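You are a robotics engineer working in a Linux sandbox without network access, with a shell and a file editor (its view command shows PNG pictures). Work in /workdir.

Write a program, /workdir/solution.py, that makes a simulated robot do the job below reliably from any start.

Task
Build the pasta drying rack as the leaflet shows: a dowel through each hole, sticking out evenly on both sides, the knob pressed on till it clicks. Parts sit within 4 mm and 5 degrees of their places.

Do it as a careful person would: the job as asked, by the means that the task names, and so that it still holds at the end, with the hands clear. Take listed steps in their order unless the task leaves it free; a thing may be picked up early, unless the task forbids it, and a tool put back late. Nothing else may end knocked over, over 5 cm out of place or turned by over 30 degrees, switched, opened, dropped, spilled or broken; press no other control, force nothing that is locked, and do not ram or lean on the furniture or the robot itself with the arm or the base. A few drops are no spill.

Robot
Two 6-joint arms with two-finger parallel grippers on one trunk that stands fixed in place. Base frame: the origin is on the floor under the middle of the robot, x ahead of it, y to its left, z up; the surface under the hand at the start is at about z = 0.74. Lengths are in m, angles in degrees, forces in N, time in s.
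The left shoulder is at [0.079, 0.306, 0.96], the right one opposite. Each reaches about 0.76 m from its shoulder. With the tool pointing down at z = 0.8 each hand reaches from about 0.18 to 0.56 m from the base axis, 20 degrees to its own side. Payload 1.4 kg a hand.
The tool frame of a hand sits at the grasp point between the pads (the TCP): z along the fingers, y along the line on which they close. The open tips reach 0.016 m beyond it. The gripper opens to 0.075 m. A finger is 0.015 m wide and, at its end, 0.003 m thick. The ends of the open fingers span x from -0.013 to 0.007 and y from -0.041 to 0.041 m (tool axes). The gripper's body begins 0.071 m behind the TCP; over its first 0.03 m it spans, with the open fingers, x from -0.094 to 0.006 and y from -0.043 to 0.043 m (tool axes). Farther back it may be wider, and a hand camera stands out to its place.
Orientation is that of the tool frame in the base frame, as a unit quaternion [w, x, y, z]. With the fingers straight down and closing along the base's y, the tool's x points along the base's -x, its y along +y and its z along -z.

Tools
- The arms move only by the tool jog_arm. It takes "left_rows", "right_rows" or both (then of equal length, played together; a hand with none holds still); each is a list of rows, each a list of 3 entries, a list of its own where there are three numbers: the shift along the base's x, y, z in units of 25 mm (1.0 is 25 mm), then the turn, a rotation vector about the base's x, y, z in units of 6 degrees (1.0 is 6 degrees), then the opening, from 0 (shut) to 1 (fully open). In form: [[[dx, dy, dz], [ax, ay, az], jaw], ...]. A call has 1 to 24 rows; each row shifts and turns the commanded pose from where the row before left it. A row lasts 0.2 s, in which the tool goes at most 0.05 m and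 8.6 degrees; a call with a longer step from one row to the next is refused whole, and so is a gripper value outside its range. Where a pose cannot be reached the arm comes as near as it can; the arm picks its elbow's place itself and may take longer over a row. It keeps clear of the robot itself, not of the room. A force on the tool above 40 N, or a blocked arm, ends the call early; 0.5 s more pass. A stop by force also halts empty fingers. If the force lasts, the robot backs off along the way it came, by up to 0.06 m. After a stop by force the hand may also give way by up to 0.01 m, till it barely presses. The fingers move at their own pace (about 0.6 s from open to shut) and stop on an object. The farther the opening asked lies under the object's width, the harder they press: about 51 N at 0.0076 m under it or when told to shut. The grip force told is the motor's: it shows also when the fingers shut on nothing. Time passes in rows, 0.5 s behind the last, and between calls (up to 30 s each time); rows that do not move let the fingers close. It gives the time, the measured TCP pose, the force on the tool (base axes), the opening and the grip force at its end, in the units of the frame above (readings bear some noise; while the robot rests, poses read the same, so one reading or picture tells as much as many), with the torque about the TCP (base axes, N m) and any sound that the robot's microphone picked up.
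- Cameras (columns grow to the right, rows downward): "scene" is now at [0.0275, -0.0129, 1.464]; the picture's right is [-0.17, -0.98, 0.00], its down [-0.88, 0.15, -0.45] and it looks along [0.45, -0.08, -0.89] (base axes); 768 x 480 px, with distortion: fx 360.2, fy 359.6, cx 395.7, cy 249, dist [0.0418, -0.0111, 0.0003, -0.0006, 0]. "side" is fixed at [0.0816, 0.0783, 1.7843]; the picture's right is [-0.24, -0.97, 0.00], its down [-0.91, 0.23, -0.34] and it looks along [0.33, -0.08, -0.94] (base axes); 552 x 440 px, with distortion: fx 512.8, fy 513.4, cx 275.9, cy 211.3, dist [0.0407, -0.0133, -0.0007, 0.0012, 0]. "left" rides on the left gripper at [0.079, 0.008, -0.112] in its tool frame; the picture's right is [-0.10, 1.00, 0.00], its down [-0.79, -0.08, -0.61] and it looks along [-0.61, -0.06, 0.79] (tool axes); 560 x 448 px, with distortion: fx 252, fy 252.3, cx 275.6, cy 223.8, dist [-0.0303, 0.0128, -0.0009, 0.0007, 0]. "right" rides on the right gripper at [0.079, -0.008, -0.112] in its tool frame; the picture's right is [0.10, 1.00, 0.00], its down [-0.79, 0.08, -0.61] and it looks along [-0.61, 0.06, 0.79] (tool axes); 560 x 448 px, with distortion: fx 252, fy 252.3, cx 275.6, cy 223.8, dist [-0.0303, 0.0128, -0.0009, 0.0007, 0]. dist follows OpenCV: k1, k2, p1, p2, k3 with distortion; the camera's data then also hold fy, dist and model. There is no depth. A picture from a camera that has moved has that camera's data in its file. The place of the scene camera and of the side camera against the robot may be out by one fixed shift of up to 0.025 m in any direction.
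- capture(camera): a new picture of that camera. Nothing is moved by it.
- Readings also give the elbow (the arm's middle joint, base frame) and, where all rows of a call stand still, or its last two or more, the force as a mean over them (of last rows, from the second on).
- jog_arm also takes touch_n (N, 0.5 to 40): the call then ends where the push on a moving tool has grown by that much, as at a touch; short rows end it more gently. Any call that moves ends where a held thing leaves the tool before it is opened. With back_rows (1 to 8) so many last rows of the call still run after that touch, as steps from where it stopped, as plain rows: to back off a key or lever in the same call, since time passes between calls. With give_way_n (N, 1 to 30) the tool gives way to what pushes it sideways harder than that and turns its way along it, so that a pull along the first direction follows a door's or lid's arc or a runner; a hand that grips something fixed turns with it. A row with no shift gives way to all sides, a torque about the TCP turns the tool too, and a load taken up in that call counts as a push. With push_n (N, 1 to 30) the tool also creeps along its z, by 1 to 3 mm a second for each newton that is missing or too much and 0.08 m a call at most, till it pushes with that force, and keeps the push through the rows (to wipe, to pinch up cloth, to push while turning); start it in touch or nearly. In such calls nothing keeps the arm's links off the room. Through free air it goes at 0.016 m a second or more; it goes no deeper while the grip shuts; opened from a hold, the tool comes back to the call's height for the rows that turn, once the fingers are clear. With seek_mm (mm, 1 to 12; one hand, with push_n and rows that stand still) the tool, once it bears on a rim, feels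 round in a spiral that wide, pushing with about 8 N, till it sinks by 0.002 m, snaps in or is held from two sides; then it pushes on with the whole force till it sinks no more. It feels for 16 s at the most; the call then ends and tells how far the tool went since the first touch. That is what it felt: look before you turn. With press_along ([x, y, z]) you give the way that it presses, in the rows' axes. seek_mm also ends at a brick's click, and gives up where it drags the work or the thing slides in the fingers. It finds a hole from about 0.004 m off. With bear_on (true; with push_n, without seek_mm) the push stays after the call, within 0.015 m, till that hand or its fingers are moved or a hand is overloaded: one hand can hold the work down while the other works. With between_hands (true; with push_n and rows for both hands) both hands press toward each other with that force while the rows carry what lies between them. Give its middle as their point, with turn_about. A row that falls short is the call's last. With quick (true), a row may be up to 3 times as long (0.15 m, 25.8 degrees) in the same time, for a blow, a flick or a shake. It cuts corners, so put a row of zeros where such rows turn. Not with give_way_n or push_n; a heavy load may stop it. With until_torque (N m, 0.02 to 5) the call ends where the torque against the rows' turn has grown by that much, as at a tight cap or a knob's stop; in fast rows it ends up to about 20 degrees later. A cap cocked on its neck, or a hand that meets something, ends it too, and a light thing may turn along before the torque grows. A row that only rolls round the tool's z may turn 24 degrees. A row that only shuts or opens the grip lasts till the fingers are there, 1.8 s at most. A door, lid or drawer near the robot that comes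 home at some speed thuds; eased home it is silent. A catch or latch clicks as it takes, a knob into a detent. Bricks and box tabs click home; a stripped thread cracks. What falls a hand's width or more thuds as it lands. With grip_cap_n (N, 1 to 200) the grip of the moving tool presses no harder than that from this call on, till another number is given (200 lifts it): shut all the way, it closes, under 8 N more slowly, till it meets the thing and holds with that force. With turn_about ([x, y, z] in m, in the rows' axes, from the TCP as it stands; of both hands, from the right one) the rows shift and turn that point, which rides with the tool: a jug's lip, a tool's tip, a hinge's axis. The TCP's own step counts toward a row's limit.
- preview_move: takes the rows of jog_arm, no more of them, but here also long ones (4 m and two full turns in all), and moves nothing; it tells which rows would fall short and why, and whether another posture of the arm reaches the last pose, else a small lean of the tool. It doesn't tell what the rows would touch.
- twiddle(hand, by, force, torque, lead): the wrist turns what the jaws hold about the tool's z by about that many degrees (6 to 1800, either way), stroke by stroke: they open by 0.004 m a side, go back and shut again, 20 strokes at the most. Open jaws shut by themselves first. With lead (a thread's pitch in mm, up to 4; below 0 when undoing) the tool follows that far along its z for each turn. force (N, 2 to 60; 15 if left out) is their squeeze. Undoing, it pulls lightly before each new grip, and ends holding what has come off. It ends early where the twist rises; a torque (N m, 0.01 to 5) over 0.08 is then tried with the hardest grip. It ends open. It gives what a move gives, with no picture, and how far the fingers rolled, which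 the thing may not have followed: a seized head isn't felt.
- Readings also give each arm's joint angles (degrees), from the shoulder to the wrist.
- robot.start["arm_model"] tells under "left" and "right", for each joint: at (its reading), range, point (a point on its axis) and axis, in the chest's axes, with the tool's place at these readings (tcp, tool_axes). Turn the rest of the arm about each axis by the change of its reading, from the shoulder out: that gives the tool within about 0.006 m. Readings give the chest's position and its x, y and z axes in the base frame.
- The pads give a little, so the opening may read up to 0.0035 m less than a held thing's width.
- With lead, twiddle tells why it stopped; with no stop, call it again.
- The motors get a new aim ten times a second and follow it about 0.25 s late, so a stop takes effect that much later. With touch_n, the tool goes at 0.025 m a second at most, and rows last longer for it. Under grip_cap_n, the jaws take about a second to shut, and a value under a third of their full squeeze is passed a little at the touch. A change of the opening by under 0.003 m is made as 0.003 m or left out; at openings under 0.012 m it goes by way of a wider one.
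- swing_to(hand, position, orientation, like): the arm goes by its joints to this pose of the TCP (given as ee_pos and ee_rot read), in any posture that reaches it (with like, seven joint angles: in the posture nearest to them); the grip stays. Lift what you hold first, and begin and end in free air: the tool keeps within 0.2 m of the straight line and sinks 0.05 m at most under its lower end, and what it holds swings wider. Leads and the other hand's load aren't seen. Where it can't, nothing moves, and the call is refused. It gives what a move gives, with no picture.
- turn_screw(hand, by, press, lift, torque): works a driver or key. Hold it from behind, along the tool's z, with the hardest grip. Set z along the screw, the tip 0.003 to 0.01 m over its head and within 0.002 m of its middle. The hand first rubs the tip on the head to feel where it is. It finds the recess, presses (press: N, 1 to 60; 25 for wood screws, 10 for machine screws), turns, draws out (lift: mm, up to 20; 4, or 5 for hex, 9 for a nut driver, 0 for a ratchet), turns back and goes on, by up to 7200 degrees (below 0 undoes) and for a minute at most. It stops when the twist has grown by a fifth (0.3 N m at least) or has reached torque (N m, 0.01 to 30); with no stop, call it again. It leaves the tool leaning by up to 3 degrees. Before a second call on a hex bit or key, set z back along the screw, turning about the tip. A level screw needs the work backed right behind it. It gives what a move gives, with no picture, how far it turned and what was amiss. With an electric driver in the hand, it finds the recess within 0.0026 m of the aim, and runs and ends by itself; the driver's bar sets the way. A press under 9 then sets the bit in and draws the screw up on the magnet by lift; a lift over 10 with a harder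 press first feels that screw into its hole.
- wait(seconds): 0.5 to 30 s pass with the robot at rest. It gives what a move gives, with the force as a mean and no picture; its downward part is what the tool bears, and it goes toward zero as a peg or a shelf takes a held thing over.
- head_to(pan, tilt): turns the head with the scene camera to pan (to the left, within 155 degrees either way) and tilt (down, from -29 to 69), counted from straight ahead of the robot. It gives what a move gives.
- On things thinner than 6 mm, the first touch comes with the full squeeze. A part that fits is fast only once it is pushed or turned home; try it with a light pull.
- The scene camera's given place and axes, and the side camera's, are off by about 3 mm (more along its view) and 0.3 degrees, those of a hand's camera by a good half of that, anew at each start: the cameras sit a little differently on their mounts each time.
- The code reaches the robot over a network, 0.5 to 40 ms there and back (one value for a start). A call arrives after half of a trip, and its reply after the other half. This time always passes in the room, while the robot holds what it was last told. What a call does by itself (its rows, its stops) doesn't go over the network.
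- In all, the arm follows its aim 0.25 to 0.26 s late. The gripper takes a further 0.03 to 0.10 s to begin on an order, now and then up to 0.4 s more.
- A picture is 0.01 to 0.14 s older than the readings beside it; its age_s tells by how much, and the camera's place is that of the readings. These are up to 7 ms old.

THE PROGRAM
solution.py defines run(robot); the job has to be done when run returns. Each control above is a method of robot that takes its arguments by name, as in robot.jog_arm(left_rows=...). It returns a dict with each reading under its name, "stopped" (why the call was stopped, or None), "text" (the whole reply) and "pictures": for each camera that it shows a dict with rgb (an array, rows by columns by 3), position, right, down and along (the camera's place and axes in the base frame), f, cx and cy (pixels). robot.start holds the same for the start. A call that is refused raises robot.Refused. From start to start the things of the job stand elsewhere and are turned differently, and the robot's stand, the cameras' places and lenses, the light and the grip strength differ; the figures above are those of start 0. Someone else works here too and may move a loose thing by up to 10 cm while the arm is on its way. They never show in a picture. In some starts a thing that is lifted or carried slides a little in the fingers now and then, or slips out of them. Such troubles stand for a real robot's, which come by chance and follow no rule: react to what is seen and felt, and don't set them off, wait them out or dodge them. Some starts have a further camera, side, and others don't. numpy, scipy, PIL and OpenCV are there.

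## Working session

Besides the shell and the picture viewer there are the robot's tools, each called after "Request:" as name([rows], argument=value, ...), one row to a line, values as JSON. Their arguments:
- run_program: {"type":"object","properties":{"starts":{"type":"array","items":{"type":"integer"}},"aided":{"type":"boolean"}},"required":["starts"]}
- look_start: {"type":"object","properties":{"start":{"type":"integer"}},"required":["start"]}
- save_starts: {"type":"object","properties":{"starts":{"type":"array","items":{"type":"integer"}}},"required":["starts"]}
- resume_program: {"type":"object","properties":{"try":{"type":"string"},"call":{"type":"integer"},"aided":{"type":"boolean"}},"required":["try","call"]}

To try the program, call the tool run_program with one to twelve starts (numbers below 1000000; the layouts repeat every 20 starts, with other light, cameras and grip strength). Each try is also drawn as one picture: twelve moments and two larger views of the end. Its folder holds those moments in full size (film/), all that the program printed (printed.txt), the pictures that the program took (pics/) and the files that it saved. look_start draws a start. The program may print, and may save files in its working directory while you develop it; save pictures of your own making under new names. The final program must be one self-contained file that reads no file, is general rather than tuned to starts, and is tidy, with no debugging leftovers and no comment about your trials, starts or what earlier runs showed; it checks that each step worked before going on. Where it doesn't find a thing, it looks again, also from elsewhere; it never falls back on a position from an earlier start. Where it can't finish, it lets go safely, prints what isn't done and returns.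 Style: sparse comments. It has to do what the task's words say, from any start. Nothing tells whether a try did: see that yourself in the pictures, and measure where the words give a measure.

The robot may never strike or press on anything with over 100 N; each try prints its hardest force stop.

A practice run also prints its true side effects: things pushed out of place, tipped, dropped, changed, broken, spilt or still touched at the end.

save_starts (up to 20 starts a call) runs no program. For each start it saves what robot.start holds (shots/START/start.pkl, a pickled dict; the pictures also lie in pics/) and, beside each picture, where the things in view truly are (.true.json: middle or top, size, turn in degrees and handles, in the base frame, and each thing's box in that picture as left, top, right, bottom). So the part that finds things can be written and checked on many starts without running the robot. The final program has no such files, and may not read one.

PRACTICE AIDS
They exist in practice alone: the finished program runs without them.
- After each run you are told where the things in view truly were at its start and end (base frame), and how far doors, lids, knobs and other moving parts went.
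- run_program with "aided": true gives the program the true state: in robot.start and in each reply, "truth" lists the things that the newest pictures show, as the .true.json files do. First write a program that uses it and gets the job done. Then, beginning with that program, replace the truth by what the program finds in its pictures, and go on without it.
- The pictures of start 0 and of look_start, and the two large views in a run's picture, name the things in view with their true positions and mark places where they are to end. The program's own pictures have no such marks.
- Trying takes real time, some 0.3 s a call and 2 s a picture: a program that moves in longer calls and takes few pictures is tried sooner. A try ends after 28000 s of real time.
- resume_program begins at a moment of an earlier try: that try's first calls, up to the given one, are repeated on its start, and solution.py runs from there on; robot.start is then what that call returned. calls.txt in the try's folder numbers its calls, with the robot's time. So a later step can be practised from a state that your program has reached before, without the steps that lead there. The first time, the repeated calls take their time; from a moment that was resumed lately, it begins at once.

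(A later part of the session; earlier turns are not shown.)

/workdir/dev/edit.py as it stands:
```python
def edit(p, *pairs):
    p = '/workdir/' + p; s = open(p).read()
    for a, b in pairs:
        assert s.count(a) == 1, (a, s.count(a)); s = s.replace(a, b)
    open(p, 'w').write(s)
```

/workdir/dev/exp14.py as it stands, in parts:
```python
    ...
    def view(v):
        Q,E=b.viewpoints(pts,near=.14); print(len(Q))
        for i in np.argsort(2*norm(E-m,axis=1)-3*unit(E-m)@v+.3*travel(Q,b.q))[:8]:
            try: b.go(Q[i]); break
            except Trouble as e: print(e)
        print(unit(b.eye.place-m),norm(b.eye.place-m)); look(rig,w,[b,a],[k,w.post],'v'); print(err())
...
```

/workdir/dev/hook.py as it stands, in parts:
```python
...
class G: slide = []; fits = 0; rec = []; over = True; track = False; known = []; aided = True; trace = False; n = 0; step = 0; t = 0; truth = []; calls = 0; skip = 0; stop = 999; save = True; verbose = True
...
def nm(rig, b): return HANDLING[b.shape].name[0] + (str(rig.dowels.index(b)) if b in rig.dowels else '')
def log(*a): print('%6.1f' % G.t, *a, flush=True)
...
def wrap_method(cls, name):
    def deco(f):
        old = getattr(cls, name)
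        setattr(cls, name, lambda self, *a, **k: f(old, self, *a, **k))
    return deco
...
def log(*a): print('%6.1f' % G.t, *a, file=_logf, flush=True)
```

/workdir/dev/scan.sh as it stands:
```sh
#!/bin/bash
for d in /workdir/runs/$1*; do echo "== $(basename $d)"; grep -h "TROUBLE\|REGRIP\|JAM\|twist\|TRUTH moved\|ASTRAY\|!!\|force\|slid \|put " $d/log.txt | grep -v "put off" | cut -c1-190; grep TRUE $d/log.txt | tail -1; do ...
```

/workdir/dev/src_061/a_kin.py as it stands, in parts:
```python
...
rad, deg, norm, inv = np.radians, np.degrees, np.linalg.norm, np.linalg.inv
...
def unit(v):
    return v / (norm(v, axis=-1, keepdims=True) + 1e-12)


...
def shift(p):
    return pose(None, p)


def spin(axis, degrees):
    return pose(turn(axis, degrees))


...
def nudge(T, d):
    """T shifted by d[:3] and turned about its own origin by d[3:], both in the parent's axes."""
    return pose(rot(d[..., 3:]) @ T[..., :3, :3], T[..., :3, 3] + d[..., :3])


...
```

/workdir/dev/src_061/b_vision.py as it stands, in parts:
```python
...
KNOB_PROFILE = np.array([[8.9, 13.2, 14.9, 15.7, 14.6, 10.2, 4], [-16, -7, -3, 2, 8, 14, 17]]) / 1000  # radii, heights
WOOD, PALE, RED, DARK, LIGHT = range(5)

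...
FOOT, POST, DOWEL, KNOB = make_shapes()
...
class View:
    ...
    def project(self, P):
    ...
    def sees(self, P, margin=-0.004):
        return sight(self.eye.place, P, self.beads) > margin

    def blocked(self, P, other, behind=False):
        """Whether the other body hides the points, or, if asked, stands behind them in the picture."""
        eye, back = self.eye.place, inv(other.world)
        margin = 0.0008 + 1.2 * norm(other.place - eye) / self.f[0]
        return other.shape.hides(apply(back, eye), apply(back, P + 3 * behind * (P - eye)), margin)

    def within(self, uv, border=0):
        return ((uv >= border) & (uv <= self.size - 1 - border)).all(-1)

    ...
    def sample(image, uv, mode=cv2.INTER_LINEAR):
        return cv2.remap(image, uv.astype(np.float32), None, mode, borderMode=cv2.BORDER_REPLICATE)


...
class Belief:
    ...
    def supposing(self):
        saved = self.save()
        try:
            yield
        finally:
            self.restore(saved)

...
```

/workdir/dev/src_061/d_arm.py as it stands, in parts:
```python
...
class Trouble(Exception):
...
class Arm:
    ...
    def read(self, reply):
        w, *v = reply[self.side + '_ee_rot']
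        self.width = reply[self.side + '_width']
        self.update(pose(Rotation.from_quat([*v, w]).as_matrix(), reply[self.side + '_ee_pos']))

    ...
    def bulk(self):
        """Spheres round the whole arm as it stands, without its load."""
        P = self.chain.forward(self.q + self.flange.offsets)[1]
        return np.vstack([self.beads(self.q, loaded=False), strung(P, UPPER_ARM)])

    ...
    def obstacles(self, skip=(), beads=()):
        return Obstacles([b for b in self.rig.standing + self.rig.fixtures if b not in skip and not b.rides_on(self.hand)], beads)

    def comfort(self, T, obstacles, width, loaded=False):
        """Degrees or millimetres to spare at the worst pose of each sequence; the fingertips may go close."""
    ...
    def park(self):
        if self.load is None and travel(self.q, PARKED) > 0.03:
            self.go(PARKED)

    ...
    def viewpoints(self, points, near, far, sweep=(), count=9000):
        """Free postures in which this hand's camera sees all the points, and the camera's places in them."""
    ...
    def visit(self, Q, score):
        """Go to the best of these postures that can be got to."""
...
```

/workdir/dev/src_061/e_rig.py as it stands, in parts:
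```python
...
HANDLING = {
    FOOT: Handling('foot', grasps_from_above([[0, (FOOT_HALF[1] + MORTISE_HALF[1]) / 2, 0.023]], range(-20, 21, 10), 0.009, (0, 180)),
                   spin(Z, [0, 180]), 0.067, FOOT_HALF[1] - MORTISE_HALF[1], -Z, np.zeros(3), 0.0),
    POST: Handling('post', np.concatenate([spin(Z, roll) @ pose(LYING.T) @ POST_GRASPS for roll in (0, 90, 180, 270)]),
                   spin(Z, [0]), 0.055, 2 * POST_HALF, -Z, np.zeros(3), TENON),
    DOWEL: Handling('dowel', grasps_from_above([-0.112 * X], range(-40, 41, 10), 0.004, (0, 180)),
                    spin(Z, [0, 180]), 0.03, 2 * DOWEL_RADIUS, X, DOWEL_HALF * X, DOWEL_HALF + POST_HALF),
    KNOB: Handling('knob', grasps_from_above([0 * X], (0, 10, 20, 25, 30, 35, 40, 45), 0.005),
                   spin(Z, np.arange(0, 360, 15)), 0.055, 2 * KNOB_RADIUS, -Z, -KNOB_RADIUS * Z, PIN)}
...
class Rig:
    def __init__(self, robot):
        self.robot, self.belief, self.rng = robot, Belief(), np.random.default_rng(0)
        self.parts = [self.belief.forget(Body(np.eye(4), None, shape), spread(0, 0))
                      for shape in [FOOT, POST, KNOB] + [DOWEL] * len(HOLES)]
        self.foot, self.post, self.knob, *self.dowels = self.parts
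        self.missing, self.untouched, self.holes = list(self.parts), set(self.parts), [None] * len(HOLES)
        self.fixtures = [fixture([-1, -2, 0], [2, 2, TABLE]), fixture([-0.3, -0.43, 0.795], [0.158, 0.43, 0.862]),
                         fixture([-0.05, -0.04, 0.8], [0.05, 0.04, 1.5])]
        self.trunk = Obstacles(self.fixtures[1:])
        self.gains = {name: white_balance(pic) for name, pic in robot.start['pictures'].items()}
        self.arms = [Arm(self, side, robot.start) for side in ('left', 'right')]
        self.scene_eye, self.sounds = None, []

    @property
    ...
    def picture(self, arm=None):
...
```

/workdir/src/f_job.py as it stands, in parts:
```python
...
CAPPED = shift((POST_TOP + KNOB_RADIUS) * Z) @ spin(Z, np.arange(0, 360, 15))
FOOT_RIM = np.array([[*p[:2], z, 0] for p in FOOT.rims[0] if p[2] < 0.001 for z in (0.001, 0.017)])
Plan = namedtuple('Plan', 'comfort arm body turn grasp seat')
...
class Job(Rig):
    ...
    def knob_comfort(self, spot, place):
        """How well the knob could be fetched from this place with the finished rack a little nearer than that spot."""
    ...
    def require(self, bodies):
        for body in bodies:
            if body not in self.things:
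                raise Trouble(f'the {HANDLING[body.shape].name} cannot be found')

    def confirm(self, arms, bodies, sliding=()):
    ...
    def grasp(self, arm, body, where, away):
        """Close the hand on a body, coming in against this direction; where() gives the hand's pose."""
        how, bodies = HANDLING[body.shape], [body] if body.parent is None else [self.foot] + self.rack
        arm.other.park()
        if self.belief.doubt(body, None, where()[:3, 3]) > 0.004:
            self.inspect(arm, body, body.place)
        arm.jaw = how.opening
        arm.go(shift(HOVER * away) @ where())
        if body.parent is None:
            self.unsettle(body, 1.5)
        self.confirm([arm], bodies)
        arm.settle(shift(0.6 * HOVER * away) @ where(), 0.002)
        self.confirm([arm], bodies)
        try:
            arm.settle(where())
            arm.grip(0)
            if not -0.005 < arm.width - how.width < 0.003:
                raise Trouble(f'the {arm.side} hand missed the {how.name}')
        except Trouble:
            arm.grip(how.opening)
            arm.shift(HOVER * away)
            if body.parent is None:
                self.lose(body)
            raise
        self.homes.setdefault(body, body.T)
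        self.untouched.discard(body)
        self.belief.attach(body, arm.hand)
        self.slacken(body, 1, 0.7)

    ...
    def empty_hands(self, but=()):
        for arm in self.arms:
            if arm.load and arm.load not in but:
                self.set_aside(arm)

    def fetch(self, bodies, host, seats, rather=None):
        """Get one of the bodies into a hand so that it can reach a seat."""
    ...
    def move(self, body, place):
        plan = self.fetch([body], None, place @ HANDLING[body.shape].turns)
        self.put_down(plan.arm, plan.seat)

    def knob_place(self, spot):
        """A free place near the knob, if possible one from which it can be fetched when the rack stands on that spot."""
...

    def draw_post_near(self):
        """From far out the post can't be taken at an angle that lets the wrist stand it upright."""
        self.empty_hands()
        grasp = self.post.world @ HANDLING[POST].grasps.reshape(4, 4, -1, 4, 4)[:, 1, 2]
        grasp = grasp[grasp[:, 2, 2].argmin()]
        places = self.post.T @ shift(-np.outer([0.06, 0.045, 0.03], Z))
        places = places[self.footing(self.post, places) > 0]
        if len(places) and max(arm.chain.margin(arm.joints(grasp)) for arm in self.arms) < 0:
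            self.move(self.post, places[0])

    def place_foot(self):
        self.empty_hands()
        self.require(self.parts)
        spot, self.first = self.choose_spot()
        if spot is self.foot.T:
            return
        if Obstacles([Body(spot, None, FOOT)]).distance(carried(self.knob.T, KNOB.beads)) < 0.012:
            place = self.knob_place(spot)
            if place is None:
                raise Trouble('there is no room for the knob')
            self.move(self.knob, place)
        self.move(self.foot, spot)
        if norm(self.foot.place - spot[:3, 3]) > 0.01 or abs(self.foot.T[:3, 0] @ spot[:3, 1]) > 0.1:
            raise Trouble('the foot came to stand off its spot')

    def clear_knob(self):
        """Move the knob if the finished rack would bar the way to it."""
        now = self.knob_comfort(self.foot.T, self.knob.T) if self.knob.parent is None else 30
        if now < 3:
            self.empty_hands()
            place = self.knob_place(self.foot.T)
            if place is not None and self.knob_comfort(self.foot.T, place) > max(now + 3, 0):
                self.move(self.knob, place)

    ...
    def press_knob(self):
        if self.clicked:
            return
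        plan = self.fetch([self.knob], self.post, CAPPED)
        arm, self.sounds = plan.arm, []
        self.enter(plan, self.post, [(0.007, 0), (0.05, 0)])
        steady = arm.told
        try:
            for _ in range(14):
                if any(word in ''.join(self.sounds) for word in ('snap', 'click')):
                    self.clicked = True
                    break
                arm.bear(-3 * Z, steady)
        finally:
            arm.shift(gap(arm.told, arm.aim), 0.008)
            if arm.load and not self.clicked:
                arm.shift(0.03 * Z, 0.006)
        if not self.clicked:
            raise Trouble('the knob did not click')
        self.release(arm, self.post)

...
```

```bash
cd /workdir; for r in 059_start11 054_start39 037_start33; do echo == $r; grep -v "ERR" runs/$r/log.txt | grep -B4 -A12 "slipped" | cut -c1-170; done
```

```text
== 059_start11
 557.2    TRUTH moved dowel rest [ 358. -412.  748.] -103.0 -> [ 357. -415.  748.] -103.0 @ pic 153
 557.2  held width 0.0087
 557.2  enter d6 right comfort 24 way [-0.72  0.69 -0.02]
 560.1    !! ['stopped in row 9 (right hand): the held thing left the tool; the commanded pose is now the measured one']
 560.1 TROUBLE the dowel slipped out of the right hand @ ['thread:1861', 'enter:1644', 'go:1030', 'play:921', 'feel:1165']
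 565.6    TRUTH new long dowel [ 476. -314.  745.] -90.0 @ pic 155
 565.6   find 155 missing []
 565.6  pick d6 right grasp 14 comfort 20 [ 468.88 -301.72  753.71]
 592.0    inhand 160 161 d6 [ 1.8  0.  -3.2 -0.   0.4 -0.1]
 592.0  held width 0.0084
 592.0  enter d6 right comfort 26 way [-0.72  0.69 -0.02]
 618.9  entered [ 97.6 -93.5   3.5   0.3  -0.3  -0.1]
 637.3  slide 135(1.5/-0.2) 117(1.6/-0.1) 99(1.5/0.6) 81(1.5/1.3) 63(1.8/1.6) 39(1.5/0.8) 15(1.5/0.1) 2(1.5/0.4) 0(-1.6/-0.3) foot [1.4 1.2 0.6]
 640.2   see x1 178l 179s f 31/32 p 103/112 d0 96/100 d2 68/72 d3 37/46 d4 140/150 d6 101/103 d7 88/104 | moved [-1.9 -1.3 -0.   0.  -0.  -0.7] 
 640.2    TRUE post [ 356. -172.  889.] 0:-2.1 1:0.7 2:0.7 3:-1.4 4:-1.4 5:-0.7 | est -1.5 0.4 1.1 -1.2 -0.2 -1.3
 640.2 checkpoint 13 call 514 cpu 73
 640.2 STEP 14 thread 6 0.0052
== 054_start39
 199.7    TRUTH moved red knob [ 431. -122.  756.] -34.0 -> [430.  53. 756.] -168.0 @ pic 38
 199.7  put off [ 1.7 -1.   0.1  0.  -0.   0. ]
 199.7  pick d4 left grasp 14 comfort 20 [322.02 154.94 756.82]
 220.8    !! ['stopped in row 3 (left hand): the held thing left the tool; the commanded pose is now the measured one']
 220.8 TROUBLE the dowel slipped out of the left hand @ ['thread:1804', 'fetch:1520', 'pick:1471', 'back_off:1014', 'shift:898', 'play:890', 'feel:1134']
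 227.4    TRUTH new long dowel [338. 154. 757.] 4.0 @ pic 41
 227.4   find 41 missing []
 227.4  pick d4 left grasp 15 comfort 17 [339.7  156.17 755.04]
 253.3  held width 0.0087
 253.3  enter d4 left comfort 17 way [-0.7  -0.71 -0.03]
 281.7  entered [95.4 98.8  1.8 -0.4  0.5 -0.2]
 299.9  slide 137(1.6/0.1) 117(1.4/0.1) 98(1.4/0.1) 78(1.6/0.2) 59(1.7/0.3) 40(1.8/1.6) 21(1.8/1.3) 1(1.9/1.1) 0(1.9/1.7) foot [-0.3 -0.9 -0. ]
 302.8    TRUE post [316. -82. 889.] 0:-2.8 | est -3.4
 302.8 checkpoint 8 call 212 cpu 52
 302.8 STEP 9 thread 1 0.0052
 302.8  pick d1 right grasp 14 comfort 16 [ 306.91 -252.55  756.36]
 321.7  held width 0.0087
== 037_start33
  88.0 checkpoint 5 call 41 cpu 24
  88.0 STEP 6 place_foot
  88.0  pick f right grasp 4 comfort 20 [452.33  -4.22 740.58]
 110.8    !! ['stopped in row 4 (right hand): the held thing left the tool; the commanded pose is now the measured one']
 110.8 TROUBLE the foot slipped out of the right hand @ ['place_foot:1632', 'move:1593', 'fetch:1489', 'pick:1443', 'back_off:993', 'shift:890', 'play:882', 'feel:1113']
 118.9    TRUTH moved rack foot [456. -11. 755.] -90.0 -> [447. -19. 755.] -90.0 @ pic 12
 118.9   find 12 missing []
 118.9  pick f right grasp 4 comfort 20 [442.94 -12.07 740.  ]
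 142.7  held width 0.0555
 142.7  put f [486.6  -26.09 740.  ]
 152.5    TRUTH moved rack foot [447. -19. 755.] -90.0 -> [491. -34. 755.] -136.0 @ pic 19
 152.5    TRUTH moved leaflet [681.  53. 873.] -91.0 -> [693.  56. 873.] -90.0 @ pic 19
 152.5  put off [ 1.4  1.6  0.3  0.  -0.  -0.1]
 152.5 checkpoint 6 call 85 cpu 38
 152.5 STEP 7 set_post
 152.5  pick p left grasp 0 comfort 21 [233.44 136.18 754.55]
 171.8  held width 0.0278
```

```bash
cd /workdir; cat >> src/b_vision.py <<'E'


def knob_misfit(view, knob, axes, others):
    """How badly the knob's outline agrees with its top pointing along each of the axes."""
    a, ray = np.arange(72) * np.pi / 36, unit(knob.place - view.eye.place)
    u = unit(np.cross(ray, X + Y))
    out = np.outer(np.cos(a), u) + np.outer(np.sin(a), np.cross(ray, u))
    P = knob.place + np.multiply.outer(np.arange(22, 48) / 2000, out)
    free = view.sees(P[16], 0) & view.within(view.project(P[16]))
    for other in others:
        if other is not knob:
            free &= ~view.blocked(P[16], other)
    up = axes @ out.T
    support = (np.stack([np.sqrt(1 - up ** 2), up], -1) @ KNOB_PROFILE).max(-1)
    radius = (support[:, None] / np.maximum(np.cos(a - a[:, None]), 0.01)).min(-1)
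    miss = (view.sample(view.kinds, view.project(P))[..., RED].sum(0) / 2000 - radius)[:, free]
    A = np.c_[out, np.ones(len(a))][free]
    return np.minimum(abs(miss - miss @ A @ np.linalg.pinv(A)), 0.001).sum(1)
E
python - <<'E'
exec(open('dev/edit.py').read())
edit('src/e_rig.py',
 ("(0, 10, 20, 25, 30, 35, 40, 45), 0.005)", "(0, 10, 20, 25, 30, 35, 40, 45, TOPPLED, -TOPPLED), 0.005)"),
 ("        self.scene_eye, self.sounds = None, []\n", "        self.scene_eye, self.sounds, self.upset = None, [], set()\n"),
 ("        self.untouched.discard(body)\n        self.holes", "        self.untouched.discard(body)\n        self.upset.add(body)\n        self.holes"))
edit('src/b_vision.py',
 ("WOOD, PALE, RED, DARK, LIGHT = range(5)", "TOPPLED = 79  # degrees; the knob's lean when it lies on its side\nWOOD, PALE, RED, DARK, LIGHT = range(5)"))
edit('src/f_job.py',
 ("FOOT_RIM = ", "KNOB_LIES = np.concatenate([np.eye(4)[None], spin(Z, np.arange(0, 360, 10)) @ spin(Y, TOPPLED)])\nFOOT_RIM = "),
 ("""    def draw_post_near(self):""", '''    def knob_lie(self):
        """Look from above whether the knob stands, or which way it has toppled."""
        knob, misfit, last = self.knob, 0, -Z
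        arm, Q, eyes = max(((arm, *arm.viewpoints(knob.place, 0.14, 0.24)) for arm in self.arms),
                           key=lambda option: (option[2] - knob.place)[:, 2].clip(0.1).sum())
        sides = unit(eyes - knob.place)
        arm.other.park()
        for _ in range(3):
            last = sides[arm.visit(Q, 2 * sides[:, 2] + np.minimum(norm(sides - last, axis=1), 0.5))]
            self.confirm([arm], [knob])
            misfit = misfit + knob_misfit(self.picture(arm), knob, KNOB_LIES[:, :3, 2], self.things)
        return np.argmin(misfit * np.where(KNOB_LIES[:, 2, 2] > 0.9, 0.85, 1))

    def right_knob(self):
        """Stand a toppled knob up; where the wrist can't, it is first laid down pointing another way."""
        knob, turns = self.knob, HANDLING[KNOB].turns

        def ease(via):
            with self.belief.supposing():
                there = self.plan([knob], None, via @ turns).comfort
                knob.T = via
                return min(there, self.plan([knob], None, place @ turns).comfort)

        for _ in range(6):
            if knob not in self.upset or knob not in self.things:
                return
            self.empty_hands()
            lie, knob.T = self.knob_lie(), shift(knob.place)
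            if lie == 0:
                return self.upset.discard(knob)
            place = self.knob_place(self.foot.T)
            place, knob.T = knob.T if place is None else place, knob.T @ KNOB_LIES[lie]
            direct = self.plan([knob], None, place @ turns).comfort > 3
            self.move(knob, place if direct else max(place @ KNOB_LIES[1::2], key=ease))
        raise Trouble('the knob lies on its side')

    def draw_post_near(self):'''),
 ("""        self.require(self.parts)
""", """        self.require(self.parts)
        self.right_knob()
"""),
 ("""        now = self.knob_comfort(self.foot.T, self.knob.T) if""", """        self.right_knob()
        now = self.knob_comfort(self.foot.T, self.knob.T) if"""),
 ("""        plan = self.fetch([self.knob], self.post, CAPPED)
""", """        self.right_knob()
        plan = self.fetch([self.knob], self.post, CAPPED)
"""))
E
grep -n "checkpoint 16" runs/059_start{10,14,23,28,25}/log.txt; grep -n "G.run\|G.skip" dev/*.py | head -5
```

```text
runs/059_start10/log.txt:327: 957.6 checkpoint 16 call 780 cpu 101
runs/059_start14/log.txt:197: 895.5 checkpoint 16 call 725 cpu 94
runs/059_start23/log.txt:282: 853.5 checkpoint 16 call 675 cpu 91
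runs/059_start28/log.txt:246:1102.5 checkpoint 16 call 834 cpu 152
runs/059_start25/log.txt:273: 767.8 checkpoint 16 call 598 cpu 79
dev/exp19.py:3:    if G.step == G.skip + 1:
dev/exp19.py:4:        r = [r for r in pickle.load(open(f'/workdir/runs/{G.run}/rec.pkl', 'rb')) if r['views'][0][2] == G.pic][0]
dev/exp19.py:11:        self.belief.forget(d, spread(1.5, 0.5)); self.jostle(2); self.holes[k] = d; G.skip -= 1
dev/hook.py:168:    if G.step <= G.skip: return
dev/hook.py:180:    if G.skip:
```

```bash
cd /workdir; python - <<'E'
exec(open('dev/edit.py').read())
edit('src/f_job.py',
 ("key=lambda option: (option[2] - knob.place)[:, 2].clip(0.1).sum())", "key=lambda option: unit(option[2] - knob.place)[:, 2].max(initial=0))"))
E
cat > dev/slip.py <<'E'
G.armed = None; G.rng = np.random.default_rng(int(time.time() * 1e3) % 2 ** 32); G.p = dict(foot=0.15, post=0.3, dowel=0.1, knob=0.7); G.slipped = []
@wrap_method(Job, 'pick')
def _(old, self, plan):
    name = HANDLING[plan.body.shape].name
    G.armed = plan.body if G.rng.uniform() < G.p[name] and plan.body not in G.slipped else None
    G.z0, G.h = plan.body.place[2], G.rng.uniform(0.015, 0.075)
    old(self, plan)
@wrap_method(Arm, 'play')
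def _(old, self, aims, rest=2):
    aims = list(aims); body = self.load
    if body is not None and body is G.armed and aims:
        up = [k for k, a in enumerate(aims) if (a @ inv(self.aim) @ body.world)[2, 3] - G.z0 > (0.035 if body.shape is KNOB else G.h)]
        if up:
            G.armed = None; G.slipped.append(body); k = up[0]
            old(self, aims[:k + 1], 0); more = aims[k + 1:k + 3]
            if body.shape is KNOB:
                a = G.rng.uniform(0, 2 * np.pi, 40); d = np.c_[np.zeros((40, 3)), np.cos(a), np.sin(a), 0 * a] * rad(38)
                ok = self.comfort(np.stack([nudge(self.T, d / 2), nudge(self.T, d)], 1), self.obstacles(beads=self.other.bulk()), 0.045) > 3
                if ok.any(): self.shift(d[ok][0]); more = []
            log('INJECT slip', nm(self.rig, body), body.place * 1e3)
            self.jaw = self.width + 0.008; old(self, more, 2)
            self.jaw = 0; old(self, [], 3); old(self, [], 3)
            log('INJECT failed'); return
    return old(self, aims, rest)
@wrap_method(Job, 'knob_lie')
def _(old, self):
    r = old(self); log(' LIE', 'up' if r == 0 else (r - 1) * 10, self.knob.place * 1e3, [(o['tilt'], o['yaw']) for o in G.truth if o['name'] == 'red knob']); return r
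E
sed -i 's/"TROUBLE\\|/"INJECT\\|LIE\\|TROUBLE\\|/' dev/scan.sh; cat dev/scan.sh
dev/mk.sh 'G.verbose=False' slip "G.p['knob']=1"
```

```text
#!/bin/bash
for d in /workdir/runs/$1*; do echo "== $(basename $d)"; grep -h "INJECT\|LIE\|TROUBLE\|REGRIP\|JAM\|twist\|TRUTH moved\|ASTRAY\|!!\|force\|slid \|put " $d/log.txt | grep -v "put off" | cut -c1-190; grep TRUE $d/log.txt | tail -1; done
```

Request:
run_program(starts=[23], aided=true)

```text
start 23: the program ran to its end; ended at 1159 s after 906 calls; force stops 0; side effects: none; picture: runs/063_start23/film.png
truly, at the start (base frame, m): rack foot middle [0.301, -0.052, 0.755], turned 84.0 degrees; rack post middle [0.351, 0.07, 0.754], turned -90.0 degrees; long dowel middle [0.338, 0.28, 0.757], turned 5.0 degrees; long dowel middle [0.341, 0.24, 0.757], turned 5.0 degrees; long dowel middle [0.323, -0.192, 0.757], turned 10.0 degrees; long dowel middle [0.331, -0.231, 0.757], turned 10.0 degrees; long dowel middle [0.345, 0.2, 0.757], turned 5.0 degrees; long dowel middle [0.349, 0.162, 0.757], turned 5.0 degrees; long dowel middle [0.338, -0.27, 0.757], turned 10.0 degrees; long dowel middle [0.345, -0.309, 0.757], turned 10.0 degrees; red knob middle [0.459, -0.069, 0.756], turned -160.0 degrees; dowel rest middle [0.343, 0.221, 0.748], turned -85.0 degrees; dowel rest middle [0.334, -0.25, 0.748], turned -80.0 degrees; long peppermint stick middle [0.465, 0.346, 0.758], turned -90.0 degrees; leaflet middle [0.623, -0.073, 0.873], turned -89.0 degrees; short peppermint stick middle [0.32, 0.462, 0.769], turned -90.0 degrees
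truly, at the end (base frame, m): rack foot middle [0.33, -0.068, 0.755], turned 45.0 degrees; rack post middle [0.33, -0.068, 0.889], turned -134.0 degrees; long dowel middle [0.33, -0.068, 0.976], turned 46.0 degrees; long dowel middle [0.329, -0.068, 0.928], turned 45.0 degrees; long dowel middle [0.329, -0.068, 1.0], turned -44.0 degrees; long dowel middle [0.33, -0.068, 0.856], turned -44.0 degrees; long dowel middle [0.33, -0.068, 0.88], turned 46.0 degrees; long dowel middle [0.329, -0.069, 0.832], turned 46.0 degrees; long dowel middle [0.33, -0.067, 0.904], turned -44.0 degrees; long dowel middle [0.331, -0.069, 0.952], turned -44.0 degrees; red knob middle [0.33, -0.068, 1.036], turned 162.0 degrees; gingerbread man middle [0.245, 0.518, 0.778], turned -90.0 degrees; short peppermint stick middle [0.27, 0.462, 0.769], turned -90.0 degrees; fir tree cookie middle [0.295, 0.518, 0.779], turned -90.0 degrees; short peppermint stick middle [0.32, 0.462, 0.769], turned -90.0 degrees; surfboard cookie middle [0.345, 0.518, 0.783], turned -90.0 degrees
Trying again because the knob slipped out of the left hand.
Trying again because the dowel slipped out of the right hand.
Trying again because the dowel slipped out of the right hand.
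Trying again because the dowel slipped out of the right hand.
```

```bash
cd /workdir; dev/scan.sh 063
```

```text
== 063_start23
 105.5  put f [320.   -71.36 740.  ]
 116.5    TRUTH moved rack foot [301. -52. 755.] 84.0 -> [328. -66. 755.] 46.0 @ pic 16
 185.5 INJECT slip k [486.45 -80.04 797.25]
 188.4 TROUBLE the knob slipped out of the left hand @ ['thread:1920', 'clear_knob:1777', 'move:1688', 'fetch:1575', 'pick:1526', 'back_off:1064', 'shift:948', 'play:940', 'feel:1185']
 197.8    TRUTH moved red knob [459. -69. 756.] -160.0 -> [ 418. -151.  757.] -160.0 @ pic 34
 211.5  LIE up [ 411.96 -158.2   753.75] [(3, -160.0)]
 235.7    TRUTH moved dowel rest [ 334. -250.  748.] -80.0 -> [ 338. -248.  748.] -82.0 @ pic 43
 235.7  put k [ 475.   -339.36  756.  ]
 249.8    TRUTH moved red knob [ 418. -151.  757.] -160.0 -> [ 487. -330.  756.] 27.0 @ pic 47
 334.6 INJECT slip d2 [ 383.67 -191.69  843.4 ]
 337.2 TROUBLE the dowel slipped out of the right hand @ ['thread:1922', 'enter:1666', 'go:1049', 'play:940', 'feel:1185']
 361.9 INJECT slip d1 [ 343.02 -235.35  787.14]
 364.7 TROUBLE the dowel slipped out of the right hand @ ['thread:1921', 'fetch:1575', 'pick:1526', 'back_off:1064', 'shift:948', 'play:940', 'feel:1185']
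 659.8 INJECT slip d6 [ 335.56 -317.12  793.19]
 662.2 TROUBLE the dowel slipped out of the right hand @ ['thread:1921', 'fetch:1575', 'pick:1526', 'back_off:1064', 'shift:948', 'play:940', 'feel:1185']
 815.5    slid 223 dowel 26
 831.7    TRUTH moved dowel rest [ 338. -248.  748.] -82.0 -> [ 338. -253.  748.] -83.0 @ pic 227
 881.7    slid 244 245 dowel 7
 921.4  REGRIP [ 1.97  1.97 -0.03]
 976.7  REGRIP [-2.53 -2.57  0.04]
1018.3  REGRIP [-2.18 -2.19  0.03]
1125.0    !! ['heard: snap']
1159.3    TRUE post [330. -68. 889.] 0:-1.4 1:0.0 2:0.0 3:-0.7 4:-0.7 5:1.4 6:0.0 7:-0.7 | est -1.1 0.4 -0.3 -0.7 -0.3 0.5 1.1 -0.6
```

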